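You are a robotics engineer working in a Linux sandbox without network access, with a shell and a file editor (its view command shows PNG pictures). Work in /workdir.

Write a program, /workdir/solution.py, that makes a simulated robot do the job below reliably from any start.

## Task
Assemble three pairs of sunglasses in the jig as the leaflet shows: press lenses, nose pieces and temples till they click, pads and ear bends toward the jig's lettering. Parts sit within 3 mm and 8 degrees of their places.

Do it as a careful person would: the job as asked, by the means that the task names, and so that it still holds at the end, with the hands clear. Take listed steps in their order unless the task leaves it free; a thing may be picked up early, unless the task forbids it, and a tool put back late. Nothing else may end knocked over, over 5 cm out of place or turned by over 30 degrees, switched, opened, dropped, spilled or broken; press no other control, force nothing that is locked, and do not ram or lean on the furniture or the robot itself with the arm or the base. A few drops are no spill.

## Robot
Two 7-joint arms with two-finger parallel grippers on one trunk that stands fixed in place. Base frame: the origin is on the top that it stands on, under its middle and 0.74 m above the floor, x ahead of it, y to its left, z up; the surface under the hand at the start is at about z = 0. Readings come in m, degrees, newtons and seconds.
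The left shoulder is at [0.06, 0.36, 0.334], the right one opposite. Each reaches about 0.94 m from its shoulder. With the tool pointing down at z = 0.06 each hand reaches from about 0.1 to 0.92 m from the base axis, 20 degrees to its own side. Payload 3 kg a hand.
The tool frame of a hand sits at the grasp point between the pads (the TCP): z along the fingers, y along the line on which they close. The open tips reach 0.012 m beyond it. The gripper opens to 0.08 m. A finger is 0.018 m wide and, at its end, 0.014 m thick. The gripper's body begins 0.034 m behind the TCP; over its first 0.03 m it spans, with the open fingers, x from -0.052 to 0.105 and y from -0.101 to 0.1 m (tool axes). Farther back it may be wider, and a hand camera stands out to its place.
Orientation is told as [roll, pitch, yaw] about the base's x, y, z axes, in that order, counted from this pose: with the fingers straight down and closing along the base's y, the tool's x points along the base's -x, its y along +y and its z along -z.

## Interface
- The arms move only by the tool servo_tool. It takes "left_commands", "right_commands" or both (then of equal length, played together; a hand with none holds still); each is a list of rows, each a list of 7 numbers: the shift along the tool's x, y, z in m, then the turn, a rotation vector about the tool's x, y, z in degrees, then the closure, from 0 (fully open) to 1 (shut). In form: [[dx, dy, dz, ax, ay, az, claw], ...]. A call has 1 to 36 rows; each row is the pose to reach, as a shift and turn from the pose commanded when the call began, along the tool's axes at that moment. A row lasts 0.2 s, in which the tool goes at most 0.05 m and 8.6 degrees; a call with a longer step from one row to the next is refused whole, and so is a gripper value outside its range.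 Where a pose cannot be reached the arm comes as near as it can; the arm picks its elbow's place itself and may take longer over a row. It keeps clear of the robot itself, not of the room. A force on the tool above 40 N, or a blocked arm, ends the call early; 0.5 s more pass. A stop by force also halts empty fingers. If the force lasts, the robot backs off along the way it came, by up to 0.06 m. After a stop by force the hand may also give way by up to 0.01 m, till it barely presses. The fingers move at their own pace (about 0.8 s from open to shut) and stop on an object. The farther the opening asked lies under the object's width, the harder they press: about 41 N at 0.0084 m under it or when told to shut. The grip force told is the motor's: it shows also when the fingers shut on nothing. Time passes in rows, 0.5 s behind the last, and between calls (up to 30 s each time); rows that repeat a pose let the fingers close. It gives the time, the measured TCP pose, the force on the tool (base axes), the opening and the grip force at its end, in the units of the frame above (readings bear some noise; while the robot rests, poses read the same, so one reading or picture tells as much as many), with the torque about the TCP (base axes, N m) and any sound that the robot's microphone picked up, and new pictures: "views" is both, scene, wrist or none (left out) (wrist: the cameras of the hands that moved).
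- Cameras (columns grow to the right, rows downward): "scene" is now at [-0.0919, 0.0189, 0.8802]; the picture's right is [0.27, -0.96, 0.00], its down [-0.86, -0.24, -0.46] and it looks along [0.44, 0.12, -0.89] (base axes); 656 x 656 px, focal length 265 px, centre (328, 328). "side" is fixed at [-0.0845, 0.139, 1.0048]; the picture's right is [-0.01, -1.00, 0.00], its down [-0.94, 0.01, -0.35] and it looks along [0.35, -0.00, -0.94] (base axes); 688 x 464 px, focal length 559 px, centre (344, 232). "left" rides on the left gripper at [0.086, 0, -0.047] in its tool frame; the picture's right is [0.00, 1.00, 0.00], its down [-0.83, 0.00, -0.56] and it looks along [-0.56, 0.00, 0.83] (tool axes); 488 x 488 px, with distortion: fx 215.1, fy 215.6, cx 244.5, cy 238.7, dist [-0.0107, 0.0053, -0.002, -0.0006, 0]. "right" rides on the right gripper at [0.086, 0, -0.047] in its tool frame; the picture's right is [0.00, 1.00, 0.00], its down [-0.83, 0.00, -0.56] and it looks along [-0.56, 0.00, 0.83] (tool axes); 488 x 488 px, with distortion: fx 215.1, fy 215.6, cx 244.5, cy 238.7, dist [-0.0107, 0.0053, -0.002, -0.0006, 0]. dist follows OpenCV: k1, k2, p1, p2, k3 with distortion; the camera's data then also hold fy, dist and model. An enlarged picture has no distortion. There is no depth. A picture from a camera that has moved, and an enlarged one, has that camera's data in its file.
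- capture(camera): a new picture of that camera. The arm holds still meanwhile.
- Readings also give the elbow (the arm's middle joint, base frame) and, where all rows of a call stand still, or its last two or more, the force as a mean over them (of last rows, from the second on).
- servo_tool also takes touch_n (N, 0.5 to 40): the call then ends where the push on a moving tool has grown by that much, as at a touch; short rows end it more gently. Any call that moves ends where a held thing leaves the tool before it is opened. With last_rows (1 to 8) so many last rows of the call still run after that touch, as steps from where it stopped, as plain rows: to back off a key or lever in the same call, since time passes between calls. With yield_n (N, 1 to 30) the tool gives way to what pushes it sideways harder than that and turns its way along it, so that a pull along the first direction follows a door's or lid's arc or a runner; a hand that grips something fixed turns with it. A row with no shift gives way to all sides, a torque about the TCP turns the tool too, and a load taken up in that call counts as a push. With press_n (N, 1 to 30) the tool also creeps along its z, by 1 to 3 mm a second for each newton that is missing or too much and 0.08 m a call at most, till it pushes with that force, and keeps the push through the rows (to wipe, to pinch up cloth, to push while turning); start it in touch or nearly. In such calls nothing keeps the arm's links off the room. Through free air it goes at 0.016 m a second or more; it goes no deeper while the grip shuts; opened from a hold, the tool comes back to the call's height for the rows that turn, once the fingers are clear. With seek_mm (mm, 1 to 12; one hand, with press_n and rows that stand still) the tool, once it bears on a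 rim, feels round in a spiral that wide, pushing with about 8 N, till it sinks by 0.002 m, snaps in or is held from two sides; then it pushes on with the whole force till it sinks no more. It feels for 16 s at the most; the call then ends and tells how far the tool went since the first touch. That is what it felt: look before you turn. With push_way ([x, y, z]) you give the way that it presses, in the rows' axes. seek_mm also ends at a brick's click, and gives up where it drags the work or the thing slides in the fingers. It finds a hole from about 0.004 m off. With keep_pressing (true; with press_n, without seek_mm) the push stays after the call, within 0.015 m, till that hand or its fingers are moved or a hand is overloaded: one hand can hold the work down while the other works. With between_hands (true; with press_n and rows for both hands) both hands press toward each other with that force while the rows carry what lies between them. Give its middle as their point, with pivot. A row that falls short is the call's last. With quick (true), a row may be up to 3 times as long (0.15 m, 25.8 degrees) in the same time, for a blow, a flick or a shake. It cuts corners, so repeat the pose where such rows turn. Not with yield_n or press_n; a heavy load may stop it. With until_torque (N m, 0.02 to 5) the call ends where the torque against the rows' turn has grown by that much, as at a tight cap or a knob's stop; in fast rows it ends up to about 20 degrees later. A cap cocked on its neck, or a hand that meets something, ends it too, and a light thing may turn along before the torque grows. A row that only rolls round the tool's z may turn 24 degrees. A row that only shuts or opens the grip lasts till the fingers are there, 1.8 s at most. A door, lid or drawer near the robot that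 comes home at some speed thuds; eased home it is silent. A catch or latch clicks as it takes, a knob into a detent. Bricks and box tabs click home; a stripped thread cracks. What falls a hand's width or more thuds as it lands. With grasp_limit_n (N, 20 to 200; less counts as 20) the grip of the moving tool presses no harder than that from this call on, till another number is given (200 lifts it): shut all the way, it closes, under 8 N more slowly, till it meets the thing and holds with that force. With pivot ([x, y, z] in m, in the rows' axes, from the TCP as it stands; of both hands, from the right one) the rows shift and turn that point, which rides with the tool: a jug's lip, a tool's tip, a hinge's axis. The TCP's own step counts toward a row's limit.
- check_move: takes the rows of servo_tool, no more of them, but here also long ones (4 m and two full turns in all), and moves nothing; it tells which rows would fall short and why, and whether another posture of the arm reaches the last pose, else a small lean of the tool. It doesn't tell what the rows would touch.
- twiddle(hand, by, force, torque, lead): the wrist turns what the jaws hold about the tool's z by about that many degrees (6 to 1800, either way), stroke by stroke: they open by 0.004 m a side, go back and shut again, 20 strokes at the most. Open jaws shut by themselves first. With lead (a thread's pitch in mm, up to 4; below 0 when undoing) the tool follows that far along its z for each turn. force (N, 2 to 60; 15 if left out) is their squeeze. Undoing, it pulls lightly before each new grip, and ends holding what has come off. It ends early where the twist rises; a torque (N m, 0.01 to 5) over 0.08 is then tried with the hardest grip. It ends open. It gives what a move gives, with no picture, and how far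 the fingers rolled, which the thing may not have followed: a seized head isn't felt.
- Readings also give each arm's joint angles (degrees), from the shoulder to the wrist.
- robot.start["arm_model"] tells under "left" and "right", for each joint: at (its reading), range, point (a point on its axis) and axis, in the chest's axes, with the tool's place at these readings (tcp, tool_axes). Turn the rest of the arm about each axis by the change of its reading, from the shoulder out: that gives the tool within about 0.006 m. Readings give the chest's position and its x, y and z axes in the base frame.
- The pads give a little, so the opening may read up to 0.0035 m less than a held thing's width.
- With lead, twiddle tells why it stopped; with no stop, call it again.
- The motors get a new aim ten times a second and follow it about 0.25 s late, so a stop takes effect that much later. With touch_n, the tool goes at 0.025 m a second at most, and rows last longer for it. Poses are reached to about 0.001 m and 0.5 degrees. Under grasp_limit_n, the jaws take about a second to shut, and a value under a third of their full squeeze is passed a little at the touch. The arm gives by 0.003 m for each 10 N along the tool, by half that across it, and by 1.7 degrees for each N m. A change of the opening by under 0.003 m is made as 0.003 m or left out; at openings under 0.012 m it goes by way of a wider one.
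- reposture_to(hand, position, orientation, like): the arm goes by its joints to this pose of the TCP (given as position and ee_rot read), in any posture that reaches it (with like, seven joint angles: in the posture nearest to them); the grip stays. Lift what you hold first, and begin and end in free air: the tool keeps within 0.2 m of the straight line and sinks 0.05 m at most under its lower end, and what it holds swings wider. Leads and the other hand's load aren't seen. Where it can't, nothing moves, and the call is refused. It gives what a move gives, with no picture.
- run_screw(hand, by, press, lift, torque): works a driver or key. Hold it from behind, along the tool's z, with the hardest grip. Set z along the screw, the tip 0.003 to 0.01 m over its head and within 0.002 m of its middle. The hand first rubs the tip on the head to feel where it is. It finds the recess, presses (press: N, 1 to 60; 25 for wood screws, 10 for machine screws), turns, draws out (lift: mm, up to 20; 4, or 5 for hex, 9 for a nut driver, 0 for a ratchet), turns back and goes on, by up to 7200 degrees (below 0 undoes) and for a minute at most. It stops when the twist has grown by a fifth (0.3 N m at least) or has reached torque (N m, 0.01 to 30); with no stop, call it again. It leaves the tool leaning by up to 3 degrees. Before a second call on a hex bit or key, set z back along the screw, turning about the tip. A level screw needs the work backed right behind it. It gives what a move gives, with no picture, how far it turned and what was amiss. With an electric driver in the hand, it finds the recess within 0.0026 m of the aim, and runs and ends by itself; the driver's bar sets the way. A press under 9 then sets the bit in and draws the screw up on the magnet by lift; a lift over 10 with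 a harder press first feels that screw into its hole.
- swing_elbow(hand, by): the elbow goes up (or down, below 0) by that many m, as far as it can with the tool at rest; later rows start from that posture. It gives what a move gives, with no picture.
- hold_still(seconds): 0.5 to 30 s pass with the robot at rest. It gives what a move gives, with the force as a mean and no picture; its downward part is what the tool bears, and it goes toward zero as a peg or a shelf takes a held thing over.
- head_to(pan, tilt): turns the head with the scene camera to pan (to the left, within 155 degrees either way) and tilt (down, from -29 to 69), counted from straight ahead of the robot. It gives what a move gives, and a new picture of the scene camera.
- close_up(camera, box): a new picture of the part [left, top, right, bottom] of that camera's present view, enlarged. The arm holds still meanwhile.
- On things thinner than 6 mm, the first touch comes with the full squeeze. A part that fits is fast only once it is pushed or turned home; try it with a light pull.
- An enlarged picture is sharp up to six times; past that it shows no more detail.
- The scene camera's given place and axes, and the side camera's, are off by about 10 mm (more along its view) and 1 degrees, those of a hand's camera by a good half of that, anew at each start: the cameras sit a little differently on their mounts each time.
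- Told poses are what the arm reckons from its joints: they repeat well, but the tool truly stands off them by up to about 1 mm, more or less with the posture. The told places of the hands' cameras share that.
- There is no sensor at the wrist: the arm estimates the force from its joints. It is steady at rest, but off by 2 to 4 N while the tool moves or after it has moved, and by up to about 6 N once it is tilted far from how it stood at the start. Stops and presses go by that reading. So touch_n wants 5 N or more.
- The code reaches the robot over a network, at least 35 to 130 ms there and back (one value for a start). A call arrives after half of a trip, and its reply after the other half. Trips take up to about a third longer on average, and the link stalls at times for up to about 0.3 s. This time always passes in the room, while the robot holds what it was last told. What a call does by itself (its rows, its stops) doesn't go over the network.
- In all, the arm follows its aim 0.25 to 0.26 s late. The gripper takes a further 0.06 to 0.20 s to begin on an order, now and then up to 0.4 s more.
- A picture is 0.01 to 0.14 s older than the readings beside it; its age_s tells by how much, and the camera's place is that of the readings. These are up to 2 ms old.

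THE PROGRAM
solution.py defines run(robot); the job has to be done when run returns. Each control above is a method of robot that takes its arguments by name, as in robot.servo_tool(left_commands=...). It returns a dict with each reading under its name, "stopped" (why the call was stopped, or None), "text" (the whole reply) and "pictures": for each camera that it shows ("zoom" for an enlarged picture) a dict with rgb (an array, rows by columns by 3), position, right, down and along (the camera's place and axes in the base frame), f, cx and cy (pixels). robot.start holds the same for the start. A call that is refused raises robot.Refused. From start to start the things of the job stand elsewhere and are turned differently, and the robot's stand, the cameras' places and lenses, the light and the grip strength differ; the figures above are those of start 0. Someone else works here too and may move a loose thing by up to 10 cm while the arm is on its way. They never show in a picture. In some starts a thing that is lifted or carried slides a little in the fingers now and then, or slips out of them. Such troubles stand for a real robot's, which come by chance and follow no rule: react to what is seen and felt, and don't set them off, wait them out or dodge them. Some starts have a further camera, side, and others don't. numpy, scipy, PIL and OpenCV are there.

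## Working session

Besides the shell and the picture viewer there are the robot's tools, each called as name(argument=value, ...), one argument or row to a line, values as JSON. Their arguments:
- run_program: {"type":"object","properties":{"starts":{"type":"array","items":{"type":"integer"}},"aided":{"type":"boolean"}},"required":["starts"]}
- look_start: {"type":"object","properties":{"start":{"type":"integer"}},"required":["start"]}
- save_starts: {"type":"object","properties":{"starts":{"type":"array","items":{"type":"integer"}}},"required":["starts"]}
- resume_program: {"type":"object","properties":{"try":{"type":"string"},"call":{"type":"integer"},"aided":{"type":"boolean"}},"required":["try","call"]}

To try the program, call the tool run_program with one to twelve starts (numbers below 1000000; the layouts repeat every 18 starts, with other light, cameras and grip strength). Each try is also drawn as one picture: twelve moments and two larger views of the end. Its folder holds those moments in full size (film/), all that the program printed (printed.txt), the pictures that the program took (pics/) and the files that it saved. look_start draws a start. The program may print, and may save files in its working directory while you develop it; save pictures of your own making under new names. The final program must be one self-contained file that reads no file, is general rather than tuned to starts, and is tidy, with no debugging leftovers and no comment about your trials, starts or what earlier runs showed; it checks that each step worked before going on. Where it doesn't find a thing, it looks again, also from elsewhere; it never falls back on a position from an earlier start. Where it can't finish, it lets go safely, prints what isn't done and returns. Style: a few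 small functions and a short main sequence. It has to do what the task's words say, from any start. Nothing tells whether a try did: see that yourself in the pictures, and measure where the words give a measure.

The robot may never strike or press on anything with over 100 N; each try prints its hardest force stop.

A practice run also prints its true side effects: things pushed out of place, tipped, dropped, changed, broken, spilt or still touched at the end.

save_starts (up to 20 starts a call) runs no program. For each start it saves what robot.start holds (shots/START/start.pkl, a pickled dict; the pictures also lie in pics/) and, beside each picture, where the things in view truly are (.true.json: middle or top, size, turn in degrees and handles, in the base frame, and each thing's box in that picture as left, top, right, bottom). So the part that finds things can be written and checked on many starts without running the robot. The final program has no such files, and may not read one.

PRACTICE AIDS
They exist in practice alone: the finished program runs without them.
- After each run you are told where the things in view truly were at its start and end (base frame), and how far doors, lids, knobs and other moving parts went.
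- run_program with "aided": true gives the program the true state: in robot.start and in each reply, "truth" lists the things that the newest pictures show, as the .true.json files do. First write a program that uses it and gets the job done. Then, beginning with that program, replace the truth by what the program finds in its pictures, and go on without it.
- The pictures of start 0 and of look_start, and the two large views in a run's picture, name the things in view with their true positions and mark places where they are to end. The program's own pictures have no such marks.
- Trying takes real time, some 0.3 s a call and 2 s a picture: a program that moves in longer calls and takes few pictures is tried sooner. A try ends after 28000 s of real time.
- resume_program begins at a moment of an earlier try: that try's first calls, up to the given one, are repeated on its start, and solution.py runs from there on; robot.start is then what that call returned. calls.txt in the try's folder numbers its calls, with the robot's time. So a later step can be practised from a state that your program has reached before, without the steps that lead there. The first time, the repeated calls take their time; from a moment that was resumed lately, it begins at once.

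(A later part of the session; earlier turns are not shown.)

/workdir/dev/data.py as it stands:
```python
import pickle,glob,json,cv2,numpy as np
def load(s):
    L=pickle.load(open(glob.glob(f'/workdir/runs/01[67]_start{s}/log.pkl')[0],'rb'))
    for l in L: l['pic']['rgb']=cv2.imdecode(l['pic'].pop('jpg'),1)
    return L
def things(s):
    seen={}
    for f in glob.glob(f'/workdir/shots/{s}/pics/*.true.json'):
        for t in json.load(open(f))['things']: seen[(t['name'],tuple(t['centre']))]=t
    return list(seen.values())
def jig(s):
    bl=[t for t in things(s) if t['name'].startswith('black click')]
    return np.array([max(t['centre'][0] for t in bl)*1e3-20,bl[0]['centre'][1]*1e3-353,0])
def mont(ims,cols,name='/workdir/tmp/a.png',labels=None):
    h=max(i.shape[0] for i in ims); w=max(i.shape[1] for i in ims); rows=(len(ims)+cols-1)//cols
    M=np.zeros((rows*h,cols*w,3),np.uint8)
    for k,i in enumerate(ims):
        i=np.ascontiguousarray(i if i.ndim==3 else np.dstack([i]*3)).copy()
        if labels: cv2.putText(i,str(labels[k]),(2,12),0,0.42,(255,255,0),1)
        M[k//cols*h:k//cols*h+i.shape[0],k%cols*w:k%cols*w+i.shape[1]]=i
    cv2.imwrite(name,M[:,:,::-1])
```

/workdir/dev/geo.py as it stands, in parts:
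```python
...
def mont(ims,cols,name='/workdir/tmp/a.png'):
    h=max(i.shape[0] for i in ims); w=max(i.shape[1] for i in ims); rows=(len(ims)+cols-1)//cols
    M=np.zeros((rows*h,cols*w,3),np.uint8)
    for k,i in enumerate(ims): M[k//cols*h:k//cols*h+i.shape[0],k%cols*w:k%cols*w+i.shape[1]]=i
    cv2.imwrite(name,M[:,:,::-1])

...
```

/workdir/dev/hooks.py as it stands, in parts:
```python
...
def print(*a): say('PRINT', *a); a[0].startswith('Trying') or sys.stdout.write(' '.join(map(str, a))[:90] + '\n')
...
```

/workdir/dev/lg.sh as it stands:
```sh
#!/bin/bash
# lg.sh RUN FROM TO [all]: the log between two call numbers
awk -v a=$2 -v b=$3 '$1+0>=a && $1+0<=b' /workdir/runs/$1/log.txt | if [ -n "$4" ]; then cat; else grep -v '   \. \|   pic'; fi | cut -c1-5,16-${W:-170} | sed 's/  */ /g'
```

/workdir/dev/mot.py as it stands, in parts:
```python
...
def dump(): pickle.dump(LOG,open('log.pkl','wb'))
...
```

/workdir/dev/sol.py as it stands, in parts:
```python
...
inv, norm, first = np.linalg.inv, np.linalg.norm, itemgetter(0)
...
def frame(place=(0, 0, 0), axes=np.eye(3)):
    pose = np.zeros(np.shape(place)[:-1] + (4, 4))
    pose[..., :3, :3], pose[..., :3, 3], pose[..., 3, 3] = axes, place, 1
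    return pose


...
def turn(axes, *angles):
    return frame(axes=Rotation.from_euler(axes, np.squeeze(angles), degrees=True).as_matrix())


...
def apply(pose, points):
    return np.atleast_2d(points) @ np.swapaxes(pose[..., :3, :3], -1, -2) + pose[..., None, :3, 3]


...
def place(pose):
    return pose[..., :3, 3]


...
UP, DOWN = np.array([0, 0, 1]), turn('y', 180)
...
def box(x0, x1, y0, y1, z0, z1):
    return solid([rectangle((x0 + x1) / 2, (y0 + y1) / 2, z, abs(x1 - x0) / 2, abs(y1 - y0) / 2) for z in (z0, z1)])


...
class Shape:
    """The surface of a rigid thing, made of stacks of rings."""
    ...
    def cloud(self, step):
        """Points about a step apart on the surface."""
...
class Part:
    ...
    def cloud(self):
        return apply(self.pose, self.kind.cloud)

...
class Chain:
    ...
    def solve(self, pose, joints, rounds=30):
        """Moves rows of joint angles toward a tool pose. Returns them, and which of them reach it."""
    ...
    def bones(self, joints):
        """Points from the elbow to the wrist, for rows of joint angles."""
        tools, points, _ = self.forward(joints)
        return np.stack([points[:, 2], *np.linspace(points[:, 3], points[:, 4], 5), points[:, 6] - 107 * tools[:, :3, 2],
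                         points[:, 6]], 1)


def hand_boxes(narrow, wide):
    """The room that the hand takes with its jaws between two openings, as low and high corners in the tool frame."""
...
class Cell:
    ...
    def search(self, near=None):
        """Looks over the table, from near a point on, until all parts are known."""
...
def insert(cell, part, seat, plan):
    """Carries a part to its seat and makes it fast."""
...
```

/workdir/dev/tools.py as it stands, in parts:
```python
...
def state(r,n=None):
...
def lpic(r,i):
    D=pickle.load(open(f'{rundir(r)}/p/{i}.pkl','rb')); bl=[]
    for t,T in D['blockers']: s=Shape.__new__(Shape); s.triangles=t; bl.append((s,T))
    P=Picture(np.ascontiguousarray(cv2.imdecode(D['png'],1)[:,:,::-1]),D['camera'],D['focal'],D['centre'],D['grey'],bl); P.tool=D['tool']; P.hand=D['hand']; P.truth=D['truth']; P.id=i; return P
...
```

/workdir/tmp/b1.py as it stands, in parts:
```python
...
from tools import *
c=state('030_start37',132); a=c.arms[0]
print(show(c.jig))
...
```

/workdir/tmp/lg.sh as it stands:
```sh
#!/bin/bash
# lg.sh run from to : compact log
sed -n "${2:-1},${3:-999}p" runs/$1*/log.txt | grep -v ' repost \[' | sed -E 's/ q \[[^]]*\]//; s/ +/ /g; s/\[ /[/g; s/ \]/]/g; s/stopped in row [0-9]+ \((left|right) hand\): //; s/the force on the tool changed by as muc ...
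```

```bash
cd /workdir && W=250 dev/lg.sh 030_start47 1031 1330 | grep -v 'fit JIG\|HOLD\|WORK' | sed -E 's/( 0\.[0-9][0-9]){2}( 0\.[0-9][0-9])+/ ../' | cut -c1-170
```

```text
1036 sight red temple [218, 219] .. [-175.6 -123.1 3.2][-89.7 -5.6 6.9] TRUE d[0.8 0.9 0.5] tilt 90
1036 plan red temple None
1036 ASIDE red temple
1036 plan red temple right cost 4.2 open 20 pick [-186.4 -43.3 15.7][ 5.6 -9.6 -84. ] put [ 48.6 339.2 97.9][ 16.8 79.6 -163.5]
1045 fit red temple [220] [-175.9 -123. 0.1][-89.4 -2.4 7.1] d [-0.7 3.8 0.1 0.3 -0.2 3.2] sup 0.51
1054 REFUSED reposture_to it found no way there; nothing moved {'position': array([0.4, 0.3, 0.1]), 'like': array([ 76.9, 53.8, -2.3, 82.2, -91.6, 71.9, -47.8])}
1062 fit red temple [223, 222] [ 57.9 328.6 59.5][ -1.5 -4.3 -89. ] d [ 0.3 -2.2 -1.1 -0.5 0.1 1.3] sup 0.50
1062 fit red temple [223, 222] [ 57.9 329. 59.4][ -1.7 -4.1 -88.2] d [-0.1 -2.3 -1.1 -0.7 0.3 2.1] sup 0.48
1065 GAP red temple 46.1
1072 fit red temple [226, 225] [ 57.9 328.9 58.3][ -1.4 -3.9 -88.6] d [-0.5 0.2 -0.1 0.1 0.3 0.4] sup 0.40
1072 fit red temple [226, 225] [ 57.8 329.1 57.9][ -1.7 -3.7 -87.6] d [-0.6 0.1 -0.6 -0.2 0.5 1.4] sup 0.37
1075 GAP red temple 45.9
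1082 fit red temple [229, 228] [ 58. 328.9 58.5][ -1.4 -4. -88.2] d [ 0. 0.1 0.2 0. -0.1 0.4] sup 0.46
1082 fit red temple [229, 228] [ 58. 328.9 58.5][ -1.5 -3.9 -87.9] d [ 0. 0.1 0.3 -0.1 -0.1 0.7] sup 0.45
1085 GAP red temple 46.1
1085 PRINT Trying again: a red temple does not go down.
1092 fit red temple [231] [-176.9 -125.5 44.1][-90.6 -3.6 6.1] d [-1.7 -0.1 -1.4 -0.5 0.4 -0.1] sup 0.45
1092 fit red temple [231] [-175.1 -131.1 44. ][-92.9 -0.8 7.1] d [-0.5 0. -7.1 -2.8 -0.6 2.7] sup 0.38
1095 GAP red temple 1.0
1111 sight red temple [232, 233] .. [-175.3 -121.9 1.4][-87.2 -10.3 6.7] TRUE d[ 0.9 -0. 0.4] tilt 90
1111 plan red temple None
1111 ASIDE red temple
1111 plan red temple left cost 4.2 open 20 pick [-187.3 -42.9 17.8][ 10.3 -7.1 -84.6] put [-191.3 -5.3 18.7][ 0. -10. -90.]
1117 fit red temple [234] [-174.4 -121.4 1. ][-87.7 -8.8 6.6] d [ 0.6 1.9 0.4 -0.5 0.1 1.5] sup 0.52
1123 PRINT Trying again: the fingers missed a red temple.
1131 sight red temple [235, 236] .. [-170.5 -122. 3.4][-89.7 -2.4 6.8] TRUE d[ 2. -0. 1.5] tilt 90
1131 plan red temple None
1131 ASIDE red temple
1131 plan red temple right cost 4.5 open 20 pick [-180.6 -41.7 15.6][ 2.6 -19.7 -84.1] put [ 88.2 339.2 98.4][ 8.7 69.8 -171.8]
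1140 fit red temple [237] [-171.5 -122. -0.2][-89.9 1. 7. ] d [-1.1 3.6 0.1 -0.1 -0.2 3.4] sup 0.59
1156 fit red temple [240, 239] [100.7 334.3 58.3][ -0. -2.9 -90.6] d [ 0.4 -2.3 -0.1 -0.2 0.3 -0.6] sup 0.33
1156 fit red temple [240, 239] [100.7 333.6 59. ][ -0. -3.5 -90.8] d [ 1.1 -2.4 0.6 -0.2 -0.2 -0.8] sup 0.41
1159 GAP red temple 15.5
1167 fit red temple [243, 242] [ 99.8 335.6 58.5][ -0.1 -3.1 -90. ] d [-0.6 0.1 -0. 0. -0.2 0.1] sup 0.31
1167 fit red temple [243, 242] [ 99.7 335.6 58.5][ -0.1 -3. -90. ] d [-0.6 0.1 -0. 0. -0.1 0.1] sup 0.25
1170 GAP red temple 16.2
1178 fit red temple [246, 245] [100. 334.9 58.3][ -0.4 -3.4 -89.9] d [-0.2 -0.4 0.6 -0.3 -0.3 0.1] sup 0.21
1178 fit red temple [246, 245] [100. 334.6 57.7][ -0.3 -3.3 -90.1] d [ 0.1 -0.3 0. -0.2 -0.2 -0.2] sup 0.24
1181 GAP red temple 16.1
1182 PRINT Trying again: a red temple does not go down.
1188 fit red temple [248] [-169.9 -122.4 46.8][-92.5 -2.4 7.2] d [ 1.1 -3.6 -1.2 -2.1 -0.4 0.4] sup 0.48
1188 fit red temple [248] [-170. -126.3 46.7][-93.2 -1.8 7. ] d [ 0.4 -3.5 -5.1 -2.8 -0.2 0.9] sup 0.23
1191 GAP red temple 2.7
1203 sight red temple [249, 250] .. [-173.3 -123.8 3.7][-89.7 -5.8 5.1] TRUE d[1. 0.8 1. ] tilt 90
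1203 plan red temple None
1203 ASIDE red temple
1203 plan red temple right cost 4.5 open 20 pick [-181.8 -43.3 16.2][ 6.1 -19.6 -86.9] put [ 48.2 339.2 98.4][ 8.7 69.8 -171.8]
1211 fit red temple [251] [-173.4 -123.6 0.5][-89.2 -1.7 5. ] d [-0.4 3.6 0.2 0.5 0.1 4. ] sup 0.50
1227 fit red temple [254, 253] [ 60.3 334. 57. ][ -0.7 -3.5 -89.5] d [ 1.4 -1.6 -1.1 -0.8 -0.5 0.5] sup 0.39
1227 fit red temple [254, 253] [ 60.2 333.9 56.1][ -0.8 -3.2 -89.6] d [ 1.4 -1.6 -2. -0.9 -0.2 0.4] sup 0.47
1230 GAP red temple 17.1
1238 fit red temple [257, 256] [ 59.2 335.6 56.1][ -0. -2.3 -90.3] d [-0.9 -0.6 -0.3 -0.1 0.8 -0.2] sup 0.53
1238 fit red temple [257, 256] [ 59.3 335.5 56.3][ -0. -2.4 -90.4] d [-0.8 -0.6 -0. -0.1 0.7 -0.3] sup 0.47
1241 GAP red temple 17.0
1249 fit red temple [260, 259] [ 60.6 335.2 54.8][ 0.1 -2.6 -89.8] d [-0. 0.5 -0.9 -0. 0.1 0. ] sup 0.35
1249 fit red temple [260, 259] [ 60.6 335.2 54.7][ 0.1 -2.6 -89.9] d [-0. 0.5 -1. -0. 0.1 -0. ] sup 0.36
1252 GAP red temple 15.3
1253 PRINT Trying again: a red temple does not go down.
1259 fit red temple [262] [-173.4 -128.5 48.2][-92.8 -5.3 4.6] d [-0.9 -4.3 -2.4 -2.5 0.2 0.3] sup 0.38
1259 fit red temple [262] [-172.3 -132.3 47.9][-94. -1.8 5.5] d [-0.2 -3.8 -6.3 -3.7 -0.8 3.7] sup 0.51
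1262 GAP red temple -0.5
1278 sight red temple [263, 264] .. [-175.7 -117.7 1.6][-88.8 -9.9 2.7] TRUE d[ 1.4 0.6 -1.1] tilt 90
1278 plan red temple None
1278 ASIDE red temple
1278 plan red temple None
1278 ASIDE NUDGE
1290 sight red temple [265, 266] .. [-179.3 -81.6 2.5][-90.4 1.6 3.3] TRUE d[ 1.2 -0.4 0.7] tilt 90
1290 plan red temple None
1290 ASIDE red temple
1290 plan red temple right cost 5.0 open 20 pick [-182.7 -18.6 13.8][ -1.7 -20.3 -86.1] put [ 88.2 338.3 80.4][ 8.7 69.8 -171.8]
1298 fit red temple [267] [-179.5 -81.8 -0.5][-90.4 2. 3.4] d [-0.1 3. -0.2 -0.1 -0.1 0.4] sup 0.66
1304 PRINT Trying again: the fingers missed a red temple.
1314 sight red temple [268, 269] .. [-179.2 -80.7 3.6][-89.4 -11.5 3.1] TRUE d[ 1.6 0.5 -0.1] tilt 90
1314 plan red temple None
1314 ASIDE red temple
1314 plan red temple None
1314 ASIDE NUDGE
1320 PRINT Stopped: gave up on a red temple.
1320 PRINT Not done: red temple of the red pair
1322 END
```

```bash
cd /workdir && W=250 dev/lg.sh 030_start40 368 900 | grep  'sight.*lens\|PRINT\|plan\|DONE\|NUDGE' | sed -E 's/( 0\.[0-9][0-9]){2}( 0\.[0-9][0-9])+/ ../' | cut -c1-150
```

```text
 368 DONE black front [72. 0. 13.][0. 0. 0.]
 372 sight blue lens [110, 111] .. [ -0. -230.1 22.6][ 0.3 -0.3 -1.2] TRUE d[-0.5 -0.2 -0.1] tilt 0
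 372 plan blue lens right cost 0.0 open 46 pick [ -0.1 -230.1 35.4][-0.3 -0.3 88.8] put [-72. -33. 32.1][ 0. -0. 90.]
 382 PRINT DROP blue lens
 384 PRINT Trying again: a blue lens slipped out of the fingers.
 387 sight blue lens [113] .. [ -11.4 -121.4 -1.4][-10.8 -1.6 8.2] TRUE d[ 0.4 0.5 -6.1] tilt 15
 396 sight blue lens [114, 115] .. [ 1.1 -162.4 23.5][ 1.3 -0.1 -1.6] TRUE d[-0.3 -0.6 0.7] tilt 0
 396 plan blue lens left cost 0.0 open 46 pick [ 1. -162.6 35.4][ 0.1 1.3 -91.6] put [-72. -33. 32.1][ 0. -0. -90.]
 425 DONE blue lens [-72. -33. 15.6][0. 0. 0.]
 433 sight blue lens [119, 120, 119, 120] .. 
 433 plan blue lens right cost 4.2 open 46 pick [ -11.7 -116. 16.9][-2.3 5.8 97.7] put [-72. 36.5 33.7][ 0. -10. 90.]
 443 PRINT Trying again: a blue lens slipped out of the fingers.
 446 sight blue lens [122] .. [147.2 -50.6 -4.2][-0.9 -0.2 3.5] TRUE d[ 2.1 0.9 -5. ] tilt 0
 451 sight blue lens [123, 124] .. [145.3 -51.7 0.4][ 2.2 -3.8 5.1] TRUE d[ 0.2 -0.2 -0.3] tilt 0
 451 plan blue lens None
 451 plan blue lens right cost 4.1 open 56 pick [145.3 -51.7 12.6][-0. -0. 0.1] put [-164.3 -59.6 18.6][-2.5 3.6 -5.2]
 471 sight blue lens [127, 128] .. [-165.4 -59.8 1. ][-0.2 -0.5 6. ] TRUE d[-0.6 0.4 0.2] tilt 0
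 471 plan blue lens right cost 0.0 open 46 pick [-165.5 -59.8 12.5][-0.5 0.2 96. ] put [-72. 33. 32.1][ 0. -0. 90.]
 493 PRINT Trying again: a blue lens lies upside down.
 512 sight brown lens [137, 138] .. [ 72.4 -232.3 23.4][ 0.9 -1.3 0.5] TRUE d[-0.1 -0.6 0.6] tilt 0
 512 plan brown lens left cost 0.0 open 57 pick [ 72.1 -232.5 35.4][ 1.1 -1.1 -9.5] put [ 0. -33. 32.1][ 0. -0. -90.]
 522 PRINT DROP brown lens
 524 PRINT Trying again: a brown lens slipped out of the fingers.
 528 sight brown lens [140] .. [ -0.1 -32.7 28.2][-17.9 -20.3 5.9] TRUE d[-0.2 0.1 12.4] tilt 0
 535 sight brown lens [141, 142, 141, 142] ..
 539 sight brown lens [143, 144, 143, 144] ..
 555 sight brown lens [145, 146] .. [ 72.1 -160. 22.9][ 2.1 -1.4 -0.5] TRUE d[-0.3 -0.3 0.1] tilt 0
 555 plan brown lens right cost 0.0 open 57 pick [ 71.8 -160.4 35.4][ -2. -1.5 109.6] put [ 0. 33. 32.1][ 0. -0. 90.]
 582 DONE brown lens [ 0. 33. 15.6][0. 0. 0.]
 589 sight green lens [150, 151] .. [ -75.9 -235. 23.6][-0.1 1.4 -1.7] TRUE d[-0.4 -0. 0.8] tilt 0
 589 plan green lens left cost 0.0 open 50 pick [ -75.6 -235. 35.4][ -1.4 -0.1 -91.7] put [ 72. -33. 32.1][ 0. -0. -90.]
 599 PRINT DROP green lens
 601 PRINT Trying again: a green lens slipped out of the fingers.
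 604 sight green lens [153] .. [ 41.5 -103.2 -2.9][15.5 0.6 -2.4] TRUE d[ 1.2 -0.5 -10.7] tilt 163
 610 sight green lens [154, 155] .. [ -66.4 -155. 23.1][-0.4 5.5 -0.5] TRUE d[ 1.3 -1. 0.3] tilt 0
 610 plan green lens left cost 0.0 open 50 pick [ -65.3 -154.9 35.4][ -5.5 -0.4 -90.5] put [ 72. -33. 32.1][ 0. -0. -90.]
 639 DONE green lens [ 72. -33. 15.6][0. 0. 0.]
 647 sight green lens [159, 160, 159, 160] ..
 647 plan green lens right cost 3.2 open 50 pick [ 41.5 -106. 18.4][-1.2 -8.1 88.3] put [72. 33.5 34. ][ 0. 10. 90.]
 670 PRINT Trying again: a green lens lies upside down.
 681 sight green lens [167, 168] 0.03 0.02 [ 50.2 -104.7 161.6][-161. -0.3 -3.8] TRUE d[ 40.9 -2. 154.7] tilt 19
 681 PRINT Trying again: a green lens is no longer where it was.
 684 sight green lens [169] .. [ 71.3 -34.2 13.3][-13.4 -15.8 0. ] TRUE d[-0.8 -1.5 -1.5] tilt 0
 689 sight green lens [170, 171, 170, 171] ..
 696 sight green lens [172, 173, 172, 173] ..
 698 sight green lens [174] .. [ 15.6 -103.8 -1.7][-14.2 -10.4 136.3] TRUE d[ 6.4 -1. -8.5] tilt 19
 702 sight green lens [175, 176, 175, 176] ..
 702 plan green lens None
 702 plan green lens right cost 4.9 open 59 pick [ 9.5 -103.7 18.3][ 0. -0. 90.1] put [-162.6 -137.8 17.3][ 1. 19.6 45.2]
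 712 PRINT Trying again: the fingers missed a green lens.
 717 sight blue lens [178, 179] .. [-165.8 -60.6 3.3][-180. -0.3 4.4] TRUE d[ 0. -0.4 2.4] tilt 0
 717 plan blue lens None
 717 plan blue lens None
 717 ASIDE NUDGE
 729 sight blue lens [180, 181] .. [-165.5 -102.9 2.7][179.3 -1.2 9.8] TRUE d[-0.7 0.3 1.9] tilt 0
 729 plan blue lens None
 729 plan blue lens None
 729 ASIDE NUDGE
 744 sight blue lens [182, 183] .. [-163.9 -144.7 3.2][178.9 -2. 31.3] TRUE d[-0.2 -0.5 2.4] tilt 0
 744 plan blue lens None
 744 plan blue lens None
 744 ASIDE NUDGE
 754 sight green lens [184, 185, 184, 185] ..
 754 plan green lens None
 754 plan green lens left cost 5.5 open 59 pick [ 10.6 -104.5 19.5][ -0. 24. -89.9] put [-203. -18.4 18.4][ -1.6 3.5 -135.6]
 776 sight green lens [188, 189] .. [-202.8 -19.6 1.1][-0.7 0.2 89.4] TRUE d[ 1.1 -0.4 0.4] tilt 0
 776 plan green lens left cost 0.0 open 50 pick [-202.9 -19.6 12.6][ 0.2 0.7 179.4] put [72. 33. 32.1][ 0. -0. -90.]
 820 DONE green lens [72. 33. 15.6][0. 0. 0.]
 825 sight blue lens [198, 199] .. [-176.2 -82. 3.1][-179. 1.9 47.7] TRUE d[ 1.6 -1.8 2.2] tilt 0
 825 plan blue lens None
 825 plan blue lens None
 825 ASIDE NUDGE
 839 sight blue lens [200, 201] .. [-142.1 -96. 3.1][179.1 -1.8 60.2] TRUE d[-0.3 -0.8 2.3] tilt 0
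 839 PRINT Trying again: a blue lens is no longer where it was.
 842 sight blue lens [202] .. [-138.2 -96.3 -8.3][ 3.6 -8.6 55.3] TRUE d[ 3.6 -1.2 -9.1] tilt 0
 847 sight blue lens [203, 204] .. [-141.7 -95.7 0.9][ 0.3 -0.1 60.2] TRUE d[ 0. -0.6 0.2] tilt 0
 847 plan blue lens right cost 4.0 open 46 pick [-145.2 -93.8 13.3][ -0.1 -0.3 150.2] put [-72. 37. 32.9][ 0. -0. 90.]
 890 DONE blue lens [-72. 33. 15.6][0. 0. 0.]
 890 PRINT All three pairs are assembled.
```

```bash
cd /workdir && W=200 dev/lg.sh 030_start40 476 505 all | grep -v "repos" | cut -c1-150; cat tmp/v.py
```

```text
 476 . servo r [199.6 -40.5 53.9] [-1 -1 96] F [ 1 -1 1] w46.8 
 477 . servo r {'touch_n': 8} [199.6 -40.6 32.1] [-1 -1 96] F [0 0 0] w46.8 
 478 . servo r {'touch_n': 6} [199.6 -40.3 14.1] [-1 -1 96] F [0 1 0] w46.8 
 479 . servo r {'grasp_limit_n': 22} [199.6 -40.3 14.1] [-1 -1 96] F [0 1 0] w32.7 
 480 . servo r [199.2 -40.2 53.4] [-1 -1 96] F [-1 0 0] w32.7 
 484 . servo r [515. 109.1 564.6] [ 0 -23 135] F [0 1 0] w32.7 
 485 pic 130 l
 485 fit blue lens [130] [148.4 92.4 551.6][22.1 0.1 45.6] d [ 0.9 -1.7 -0.8 -1. 0.4 0.4] sup 0.73
 485 fit blue lens [130] [148.5 92.3 553.8][-157.6 0.1 45.7] d [ 1. 1. 0.7 -0.7 -0.4 -0.5] sup 0.73
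 486 . servo r [516.3 108. 564. ] [ 0 -26 135] F [1 0 0] w32.7 
 487 pic 131 l
 487 fit blue lens [131] [149.4 91.7 551.1][24.5 0.2 45.3] d [ 1. -1.9 -0.8 -1.5 0.4 -0. ] sup 0.65
 487 fit blue lens [131] [149.3 91.9 553. ][-155.1 1.2 45.4] d [ 1.1 0.8 1.1 -1.1 -1.3 0.3] sup 0.56
 488 . servo r [516.3 107.9 563.9] [ 0 -29 135] F [ 0 0 -2] w32.7 
 489 pic 132 l
 489 fit blue lens [132] [148. 93.2 552.1][29.5 -0.2 45.8] d [ 1.2 -0.1 -0.7 0.6 0.3 0.7] sup 0.50
 489 fit blue lens [132] [148.3 91.5 553.6][-150.6 1.4 43.2] d [ 0.2 0.6 0.8 0.6 -0.4 2.4] sup 0.62
 490 . servo r [516.7 107.5 563.5] [ 0 -32 135] F [ 0 0 -3] w32.7 
 491 pic 133 l
 491 fit blue lens [133] [148.8 92.3 551. ][27.6 -0.6 45.6] d [ 1.1 -1.6 -1. -4.4 -0.3 0.7] sup 0.32
 491 fit blue lens [133] [148.6 92.3 553.4][-152.9 0.3 44.9] d [ 1. 0.3 1. -4.9 -0.2 0.4] sup 0.50
 492 . servo r [516.6 107.4 563.7] [ 0 -35 135] F [ 1 0 -2] w32.7 
 493 pic 134 l
 493 fit blue lens [134] [148.4 95.6 552.4][26.3 -0.8 44.2] d [ 3.3 0.6 -1.3 -8.6 -1.1 -0.5] sup 0.44
 493 fit blue lens [134] [148.9 92.1 553.7][-145.4 -0.3 46. ] d [ 1.1 1. 0.7 -0.3 -0.3 -0.8] sup 0.51
 493 PRINT Trying again: a blue lens lies upside down.
 494 . servo r [517.1 107.4 583.1] [ 0 -35 135] F [-1 -1 -2] w32.7 
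 498 pic 135 r
 498 fit JIG [135] [ 0.1 -1.6 -0.2][ 0. -0.1 -0.4] d [ 0.1 -1.6 -0.2 0. -0.1 -0.4] sup 0.42
 499 pic 136 r
 499 fit blue lens [136] [-165.8 -60.1 43. ][179.3 -0.4 6.1] d [-0.1 -0.1 -0.2 -0.4 -0. -0.3] sup 0.89
 499 fit blue lens [136] [-165.7 -60.3 43.1][179.2 0.5 4.6] d [-0. 0.1 -0.4 -0.5 -0.9 1.2] sup 0.89
 499 HOLD blue lens [ 0.2 -0.1 0.2 0. -0.4 0.3]
 500 . servo r [199.5 -40.5 53.2] [ 0 -1 95] F [-1 1 0] w32.7 
 501 . servo r {'touch_n': 8} [199.5 -40.2 29. ] [ 0 -1 95] F [-2 0 -1] w32.7 
 502 . servo r {'touch_n': 6} [199.7 -40.9 14.1] [ 0 -1 95] F [1 0 1] w32.7 STOP l changed by as much as was asked; the commanded pose now lies on the
 502 GAP blue lens 0.8
 503 . servo r [199.3 -41.2 14.1] [ 0 -1 95] F [1 0 1] w32.4 
 504 . servo r [199.2 -41.1 14. ] [ 0 -1 95] F [1 0 1] w46.5 
 505 . servo r [199.4 -40.9 53.5] [ 0 -1 95] F [ 0 -1 -1] w46.5 
 505 WORK brown lens red (0, -33, 15.6)
import sys; sys.path.insert(0,'/workdir/dev')
from tools import *
r=sys.argv[1]; ids=list(map(int,sys.argv[2:])); sc=1 if len(ids)<=6 else .7
mont([annotated(r,i,sc) for i in ids],min(len(ids),3 if len(ids)<=6 else 4),labels=ids)
```

```bash
cd /workdir && python - <<'E'
import sys; sys.path.insert(0,'/workdir/dev')
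from tools import *
ims=[]
for i in [130,131,132,133,134,162,163,164,165,166]:
    P=lpic('030_start40',i); ims.append(P.image[130:360,60:430]); print(P.image.shape,P.focal)
mont(ims,4)
E
```

```text
(488, 488, 3) 1284.2
(488, 488, 3) 1268.6
(488, 488, 3) 1268.6
(488, 488, 3) 1268.6
(488, 488, 3) 1268.6
(488, 488, 3) 1268.6
(488, 488, 3) 1268.6
(488, 488, 3) 1268.6
(488, 488, 3) 1268.6
(488, 488, 3) 1268.6
```

View /workdir/tmp/a.png

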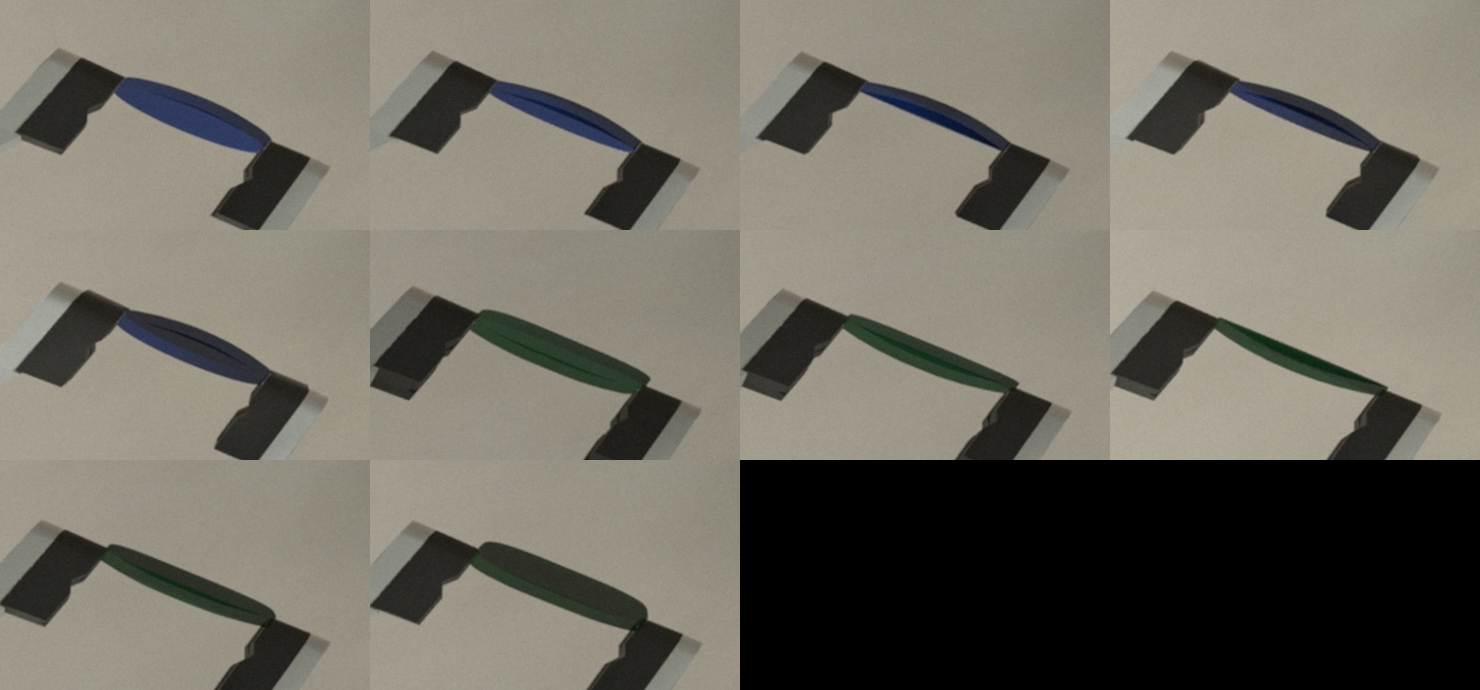

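```bash
cd /workdir && W=330 dev/lg.sh 030_start41 389 600 all | grep  'sight.*lens\|PRINT\|plan\|NUDGE\|out of reach\|grasp_lim\|touch_n.: 6' | sed -E 's/( 0\.[0-9][0-9]){2}( 0\.[0-9][0-9])+/ ../; s/hand out of reach, approached as far as the arm can: row [0-9]* \(row [0-9]*://; s/F \[[^]]*\]//' | cut -c1-175
```

```text
 397 sight green lens [91, 92] .. [ -75.7 -259. 15.9][23.3 -1.7 2.2] TRUE d[0.6 0.2 0.1] tilt 24
 397 plan green lens None
 397 plan green lens None
 397 ASIDE NUDGE
 402 . servo l {'touch_n': 6} [ 209.6 -319. 37. ] [ 0 0 -165]  w0.0 
 408 PRINT Trying again: a green lens is no longer where it was.
 411 sight green lens [95] .. [ -79.8 -263.5 8.2][-11.5 -0.8 158. ] TRUE d[-3.6 -2.2 -9.6] tilt 15
 419 sight green lens [96, 97] .. [ -76.8 -260.6 18.3][ 15.8 0.4 -23.6] TRUE d[-0.5 0.6 0.5] tilt 15
 427 sight green lens [98, 99] .. [ -76.5 -260.4 18.6][ 15.8 0.3 -22.9] TRUE d[-0.2 0.8 0.8] tilt 15
 427 plan green lens left cost 1.0 open 50 pick [ -77. -261.9 31.3][ 0.4 24.2 67.3] put [72. 31.1 33.3][ 0. 40. -90.]
 431 . servo l [ 244.8 -346.5 182.6] [-2 23 61]  w0.0 left  the arm would meet the other arm; short by 0.004 m and 2.0 degrees) 
 434 . servo l [ 243.5 -353.8 194.2] [-1 26 64]  w0.0 left  the arm would meet the other arm; short by 0.006 m and 1.0 degrees) 
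 437 . servo l [ 263.5 -374.9 215.6] [-11 27 57]  w0.0 left  the arm would meet the other arm; short by 0.009 m and 2.0 degrees) 
 437 PRINT Trying again: the left arm found no way.
 446 sight green lens [100, 101] .. [ -77.6 -259.7 16.7][-14.6 -1.2 157.4] TRUE d[-1.4 1.5 -1.1] tilt 15
 446 plan green lens left cost 4.8 open 50 pick [ -76.6 -258. 32.5][ -1.2 -15.4 -112.2] put [72. 27.5 34.4][ -6. -30. 90.]
 457 . servo l {'touch_n': 8} [ 238.3 -340.6 107.8] [ -1 -15 -113]  w50.0 left  the arm would meet the robot's body; short by 0.006 m and 0.0 degrees) 
 458 . servo l {'touch_n': 6} [ 238.4 -340.7 108. ] [ -1 -15 -113]  w50.0 left  the arm would meet the robot's body; short by 0.004 m and 0.0 degrees) 
 459 PRINT Trying again: the fingers missed a green lens.
 471 sight green lens [103, 104] .. [ -76.4 -260. 18.2][-14. -1. 157.] TRUE d[-0.1 1.2 0.4] tilt 15
 471 plan green lens left cost 0.8 open 50 pick [ -76.8 -261.6 30.8][ 1. 16. 67.3] put [72. 31.5 33.2][ -0. 30. -90.]
 475 . servo l [ 245.7 -336.4 75.3] [ 2 14 73]  w50.0 left  the arm would meet the robot's body; short by 0.006 m and 3.0 degrees) 
 478 . servo l [ 241.4 -340.9 73.3] [ 1 16 67]  w50.0 left  the arm would meet the robot's body; short by 0.005 m and 0.0 degrees) 
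 480 . servo l [ 241. -341.2 73.9] [ 1 16 67]  w50.0 left  the arm would meet the robot's body; short by 0.005 m and 0.0 degrees) 
 481 . servo l {'touch_n': 8} [ 240.7 -341.1 72.8] [ 1 16 67]  w50.0 left  the arm would meet the robot's body; short by 0.006 m and 0.0 degrees) 
 482 . servo l {'touch_n': 6} [ 240.8 -341.1 72.9] [ 1 16 67]  w50.0 left  the arm would meet the robot's body; short by 0.003 m and 0.0 degrees) 
 482 PRINT Trying again: the fingers missed a green lens.
 491 sight green lens [106, 107] .. [ -77.3 -259.9 17.2][-15. -0.8 157.3] TRUE d[-1. 1.3 -0.6] tilt 15
 491 plan green lens left cost 4.8 open 50 pick [ -76.4 -258.3 32.6][ -0.8 -15. -112.5] put [72. 27.5 34.4][ -6. -30. 90.]
 500 . servo l {'touch_n': 8} [ 238.7 -340.1 107.1] [ -1 -14 -112]  w50.0 left  the arm would meet the robot's body; short by 0.005 m and 0.0 degrees) 
 501 . servo l {'touch_n': 6} [ 238.7 -340.1 107.2] [ -1 -14 -112]  w50.0 left  the arm would meet the robot's body; short by 0.004 m and 0.0 degrees) 
 502 PRINT Trying again: the fingers missed a green lens.
 512 sight green lens [109, 110] .. [ -76.5 -260.3 18.6][-16.2 -0.8 157.1] TRUE d[-0.2 1. 0.8] tilt 15
 512 plan green lens left cost 1.0 open 50 pick [ -77. -261.9 31.5][ 0.9 23.8 67.5] put [72. 31.1 33.3][ 0. 40. -90.]
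 517 . servo l [ 249.6 -340.3 187.3] [-1 24 65]  w50.0 left  the arm would meet the other arm; short by 0.004 m and 0.0 degrees) 
 519 . servo l [ 248. -336.8 178.5] [ 0 22 66]  w50.0 left  the arm would meet the other arm; short by 0.004 m and 1.0 degrees) 
 522 . servo l [ 253.6 -336.7 174.1] [ 0 23 68]  w50.0 left  the arm would meet the other arm; short by 0.009 m and 0.0 degrees) 
 522 PRINT Trying again: the left arm found no way.
 530 sight green lens [111, 112] .. [ -77.4 -259.8 17.2][-14.6 -0.8 157.4] TRUE d[-1.2 1.5 -0.6] tilt 15
 530 plan green lens left cost 4.8 open 50 pick [ -76.5 -258. 32.5][ -0.8 -15.4 -112.4] put [72. 27.5 34.4][ -6. -30. 90.]
 540 . servo l {'touch_n': 8} [ 238.4 -340.2 106.6] [ -1 -15 -113]  w50.0 left  the arm would meet the robot's body; short by 0.005 m and 0.0 degrees) 
 541 . servo l {'touch_n': 6} [ 238.4 -340.1 106.7] [ -1 -15 -113]  w50.0 left  the arm would meet the robot's body; short by 0.004 m and 0.0 degrees) 
 542 PRINT Trying again: the fingers missed a green lens.
 551 sight green lens [114, 115] .. [ -76.3 -260.1 18.6][-14. -1. 157.] TRUE d[-0.1 1.1 0.8] tilt 15
 551 plan green lens right cost 0.8 open 50 pick [ -76.7 -261.6 31.2][ 1. 16. 67.3] put [72. 34.5 33.2][-0. 30. 90.]
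 559 . servo r [ 241.8 -339.7 81.2] [ 0 15 67]  w52.0 right  the arm would meet the robot's body; short by 0.006 m and 1.0 degrees) 
 562 . servo r [ 240.9 -339.9 74.2] [ 0 16 67]  w52.0 right  the arm would meet the robot's body; short by 0.005 m and 1.0 degrees) 
 566 . servo r {'touch_n': 8} [ 240.4 -339.8 72.9] [ 0 16 67]  w49.1 right  the arm would meet the robot's body; short by 0.007 m and 0.0 degrees) 
 567 . servo r {'touch_n': 6} [ 240.4 -339.8 72.9] [ 0 16 67]  w49.1 right  the arm would meet the robot's body; short by 0.004 m and 0.0 degrees) 
 569 PRINT Trying again: the fingers missed a green lens.
 580 sight green lens [117, 118] .. [ -76.5 -260.2 18.3][-15.8 -1.4 157.6] TRUE d[-0.3 1. 0.5] tilt 15
 580 plan green lens right cost 4.8 open 50 pick [ -75.6 -258.9 33.1][ -1.5 -14.2 -112. ] put [72. 27.5 34.4][ -6. -30. 90.]
 589 . servo r [ 241.4 -336.9 74.2] [ -1 -14 -112]  w49.1 right  the arm would meet the robot's body; short by 0.003 m and 0.0 degrees) 
 591 . servo r [ 241.5 -337.2 74. ] [ -1 -14 -112]  w49.1 right  the arm would meet the robot's body; short by 0.004 m and 1.0 degrees) 
 592 . servo r {'touch_n': 8} [ 241.5 -337.2 72.6] [ -1 -14 -112]  w49.1 right  the arm would meet the robot's body; short by 0.007 m and 0.0 degrees) 
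 593 . servo r {'touch_n': 6} [ 241.4 -337.3 71.7] [ -1 -14 -112]  w49.1 right  the arm would meet the robot's body; short by 0.004 m and 0.0 degrees) 
 595 PRINT Trying again: the fingers missed a green lens.
```

```bash
cd /workdir && cat > tmp/c1.py <<'E'
import sys,re; sys.path.insert(0,'/workdir/dev')
from tools import *
c=state('030_start37',132); A={'l':c.arms[0],'r':c.arms[1]}
rows=[]
for f in sorted(glob.glob('/workdir/runs/0[23]*/log.txt')):
    if int(f.split('/')[3][:3])<24 or int(f.split('/')[3][:3]) in (26,27,28,31): continue
    q={k:a.parked for k,a in A.items()}
    for l in open(f):
        m=re.search(r'\. (servo|repos) ([lr]) (\{.*\})? *\[([^]]*)\] \[([^]]*)\] F \[[^]]*\] w([\d.-]+) (q\[([^]]*)\])?',l)
        if m:
            h=m[2]; T=frame(np.array(m[4].split(),float))@turn('xyz',*np.array(m[5].split(),float))@DOWN
            if m[8]: q[h]=np.array(m[8].split(),float)
            why='body' if "meet the robot's body" in l else 'other' if 'meet the other' in l else 'ok'
            if why!='ok' or m[1]=='repos' or 'touch_n' in l:
                if m[1]=='servo': q[h]=A[h].chain.solve(T,q[h][None],6)[0][0]
                rows.append((f.split('/')[3],int(l[:4]),h,m[1],why,T,float(m[6]),q[h].copy()))
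        m=re.search(r"REFUSED.*'like': array\(\[([^]]*)\]",l)
        if m:
            j=np.array(m[1].replace(',',' ').split(),float); 
            if len(j)==7: rows.append((f.split('/')[3],int(l[:4]),'?','refused',(q['l'].copy(),q['r'].copy()),None,0,j))
pickle.dump(rows,open('/workdir/tmp/c1.pkl','wb')); print(len(rows))
E
time python tmp/c1.py; cat > tmp/c2.py <<'E'
import sys,re; sys.path.insert(0,'/workdir/dev')
from tools import *
c=state('030_start37',132); A={'l':c.arms[0],'r':c.arms[1]}
rows=pickle.load(open('/workdir/tmp/c1.pkl','rb'))
H=Shape(*[box(*k.T.ravel()) for k in hand_boxes(0,80)[:5]]).cloud(5)
seen=set()
for run,n,h,call,why,T,w,q in rows:
    if why not in('body','other'): continue
    key=(run,h,tuple((place(T)/12).round()))
    if key in seen: continue
    seen.add(key)
    P=apply(T,H); B=A[h].chain.bones(q[None])[0]; out=''
    for k,a in A.items():
        r=norm(P[:,:2]-a.base,axis=1)+1e3*(P[:,2]>420); i=r.argmin()
        low=P[:,2]<150
        rb=norm(B[:,:2]-a.base,axis=1); rb[:2]+=1e3*(k==h); j=rb.argmin()
        if r[i]<160 or rb[j]<200: out+=' | %s hand r%.0f z%.0f (low r%.0f) tool%s bone%d r%.0f z%.0f'%('own' if k==h else 'oth',r[i],P[i,2],r[low].min() if low.any() else 0,H[i].round().astype(int),j,rb[j],B[j,2])
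    print(run[:3],run[9:],n,h,why,place(T).round().astype(int),'q4 %d q5 %d q6 %d'%tuple(q[3:6]),out)
E
python tmp/c2.py
```

```text
12377
024 24 267 l other [ 242 -120  142] q4 120 q5 -31 q6 62  | oth hand r152 z285 (low r228) tool[ -48   38 -200] bone6 r192 z317
025 25 182 r other [192 273 104] q4 105 q5 -3 q6 39  | oth hand r102 z145 (low r102) tool[-56 -19 -40] bone7 r162 z203
025 25 185 r body [188 267  77] q4 103 q5 -5 q6 41  | oth hand r99 z118 (low r99) tool[-56 -19 -40] bone7 r160 z177
025 25 190 r other [194 273  54] q4 103 q5 0 q6 37  | oth hand r101 z95 (low r101) tool[-56 -19 -40] bone7 r161 z154
025 25 193 r body [194 276  45] q4 102 q5 0 q6 35  | oth hand r100 z86 (low r100) tool[-56 -19 -40] bone7 r160 z145
025 25 269 r other [188 227 352] q4 104 q5 0 q6 66  | oth hand r105 z418 (low r0) tool[113  21 -65] bone7 r185 z452
025 25 318 r other [225 254 314] q4 111 q5 -6 q6 46  | oth hand r102 z346 (low r0) tool[-24 105 -32] bone7 r204 z411
025 25 329 r other [180 203 189] q4 126 q5 -11 q6 34  | oth hand r93 z225 (low r0) tool[  24 -105  -32] bone7 r203 z288
025 25 332 r other [173 213 170] q4 126 q5 -5 q6 28  | oth hand r91 z208 (low r0) tool[  24 -105  -32] bone7 r195 z269
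025 25 335 r other [198 222 212] q4 124 q5 -6 q6 30  | oth hand r93 z248 (low r0) tool[  24 -105  -32] bone7 r204 z310
025 25 348 r body [194 276 102] q4 104 q5 -1 q6 40  | oth hand r101 z143 (low r101) tool[-56 -19 -40] bone7 r160 z202
025 31 203 r other [109 143 336] q4 124 q5 19 q6 65  | oth hand r118 z374 (low r0) tool[ 24 105 -32] bone7 r231 z432 | own hand r399 z374 (low r0) tool[  24 -105  -32] bone2 r146 z628
030 37 174 l body [242 438 119] q4 163 q5 159 q6 -20  | own hand r98 z138 (low r98) tool[ 24 105 -32] bone2 r138 z559
030 37 196 l body [235 443  82] q4 169 q5 127 q6 -16  | own hand r96 z101 (low r96) tool[ 24 105 -32] bone2 r151 z541
030 37 222 l body [237 437 126] q4 163 q5 159 q6 -22  | own hand r94 z146 (low r94) tool[ 24 105 -32] bone2 r133 z561
030 37 240 l body [237 441  93] q4 163 q5 160 q6 -15  | own hand r97 z115 (low r97) tool[ 24 105 -32] bone2 r148 z553
030 41 431 l other [ 245 -346  183] q4 97 q5 26 q6 33  | oth hand r103 z218 (low r0) tool[ 24 105 -32] bone7 r207 z275
030 41 434 l other [ 244 -354  194] q4 96 q5 29 q6 32  | oth hand r96 z232 (low r0) tool[ 24 105 -32] bone7 r206 z284
030 41 437 l other [ 264 -375  216] q4 94 q5 27 q6 26  | oth hand r108 z237 (low r0) tool[ 24 105 -32] bone7 r214 z303
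030 41 457 l body [ 238 -341  108] q4 94 q5 -11 q6 33  | oth hand r90 z147 (low r90) tool[ -24 -105  -32] bone7 r195 z205
030 41 475 l body [ 246 -336   75] q4 91 q5 -38 q6 36  | oth hand r91 z116 (low r91) tool[ 24 105 -32] bone7 r201 z172
030 41 517 l other [ 250 -340  187] q4 98 q5 34 q6 33  | oth hand r106 z225 (low r0) tool[ 24 105 -32] bone7 r213 z279
030 41 519 l other [ 248 -337  178] q4 98 q5 33 q6 35  | oth hand r105 z217 (low r0) tool[ 24 105 -32] bone7 r211 z271
030 41 559 r body [ 242 -340   81] q4 158 q5 156 q6 -22  | own hand r93 z118 (low r93) tool[ 24 105 -32] bone2 r183 z534
030 41 562 r body [ 241 -340   74] q4 157 q5 160 q6 -21  | own hand r92 z112 (low r92) tool[ 24 105 -32] bone2 r193 z527
030 41 610 l other [ 243 -338  174] q4 98 q5 29 q6 34  | oth hand r104 z214 (low r0) tool[ 24 105 -32] bone7 r209 z266
030 43 253 r body [193 276 101] q4 104 q5 -4 q6 40  | oth hand r100 z142 (low r100) tool[-56 -19 -40] bone7 r159 z201
030 43 260 r body [193 275  60] q4 103 q5 -22 q6 39  | oth hand r100 z101 (low r100) tool[-56 -19 -40] bone7 r159 z160
030 43 269 r other [193 275 103] q4 105 q5 -3 q6 38  | oth hand r101 z144 (low r101) tool[-56 -19 -40] bone7 r160 z203
030 44 373 l body [ 316 -476   69] q4 49 q5 -32 q6 27  | oth hand r108 z190 (low r141) tool[ -48   48 -200] bone6 r159 z227
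030 44 396 l body [ 316 -476   66] q4 49 q5 -31 q6 25  | oth hand r109 z187 (low r138) tool[ -48   48 -200] bone6 r161 z224
030 47 608 l body [ 167 -290   93] q4 114 q5 24 q6 15  | oth hand r88 z152 (low r95) tool[-56 -19 -40] bone7 r165 z184
030 47 1055 r body [414 305 141] q4 83 q5 -88 q6 70  | oth hand r149 z129 (low r149) tool[ -48  -48 -200] bone6 r159 z181
real	0m3.201s
user	0m3.163s
sys	0m0.119s
```

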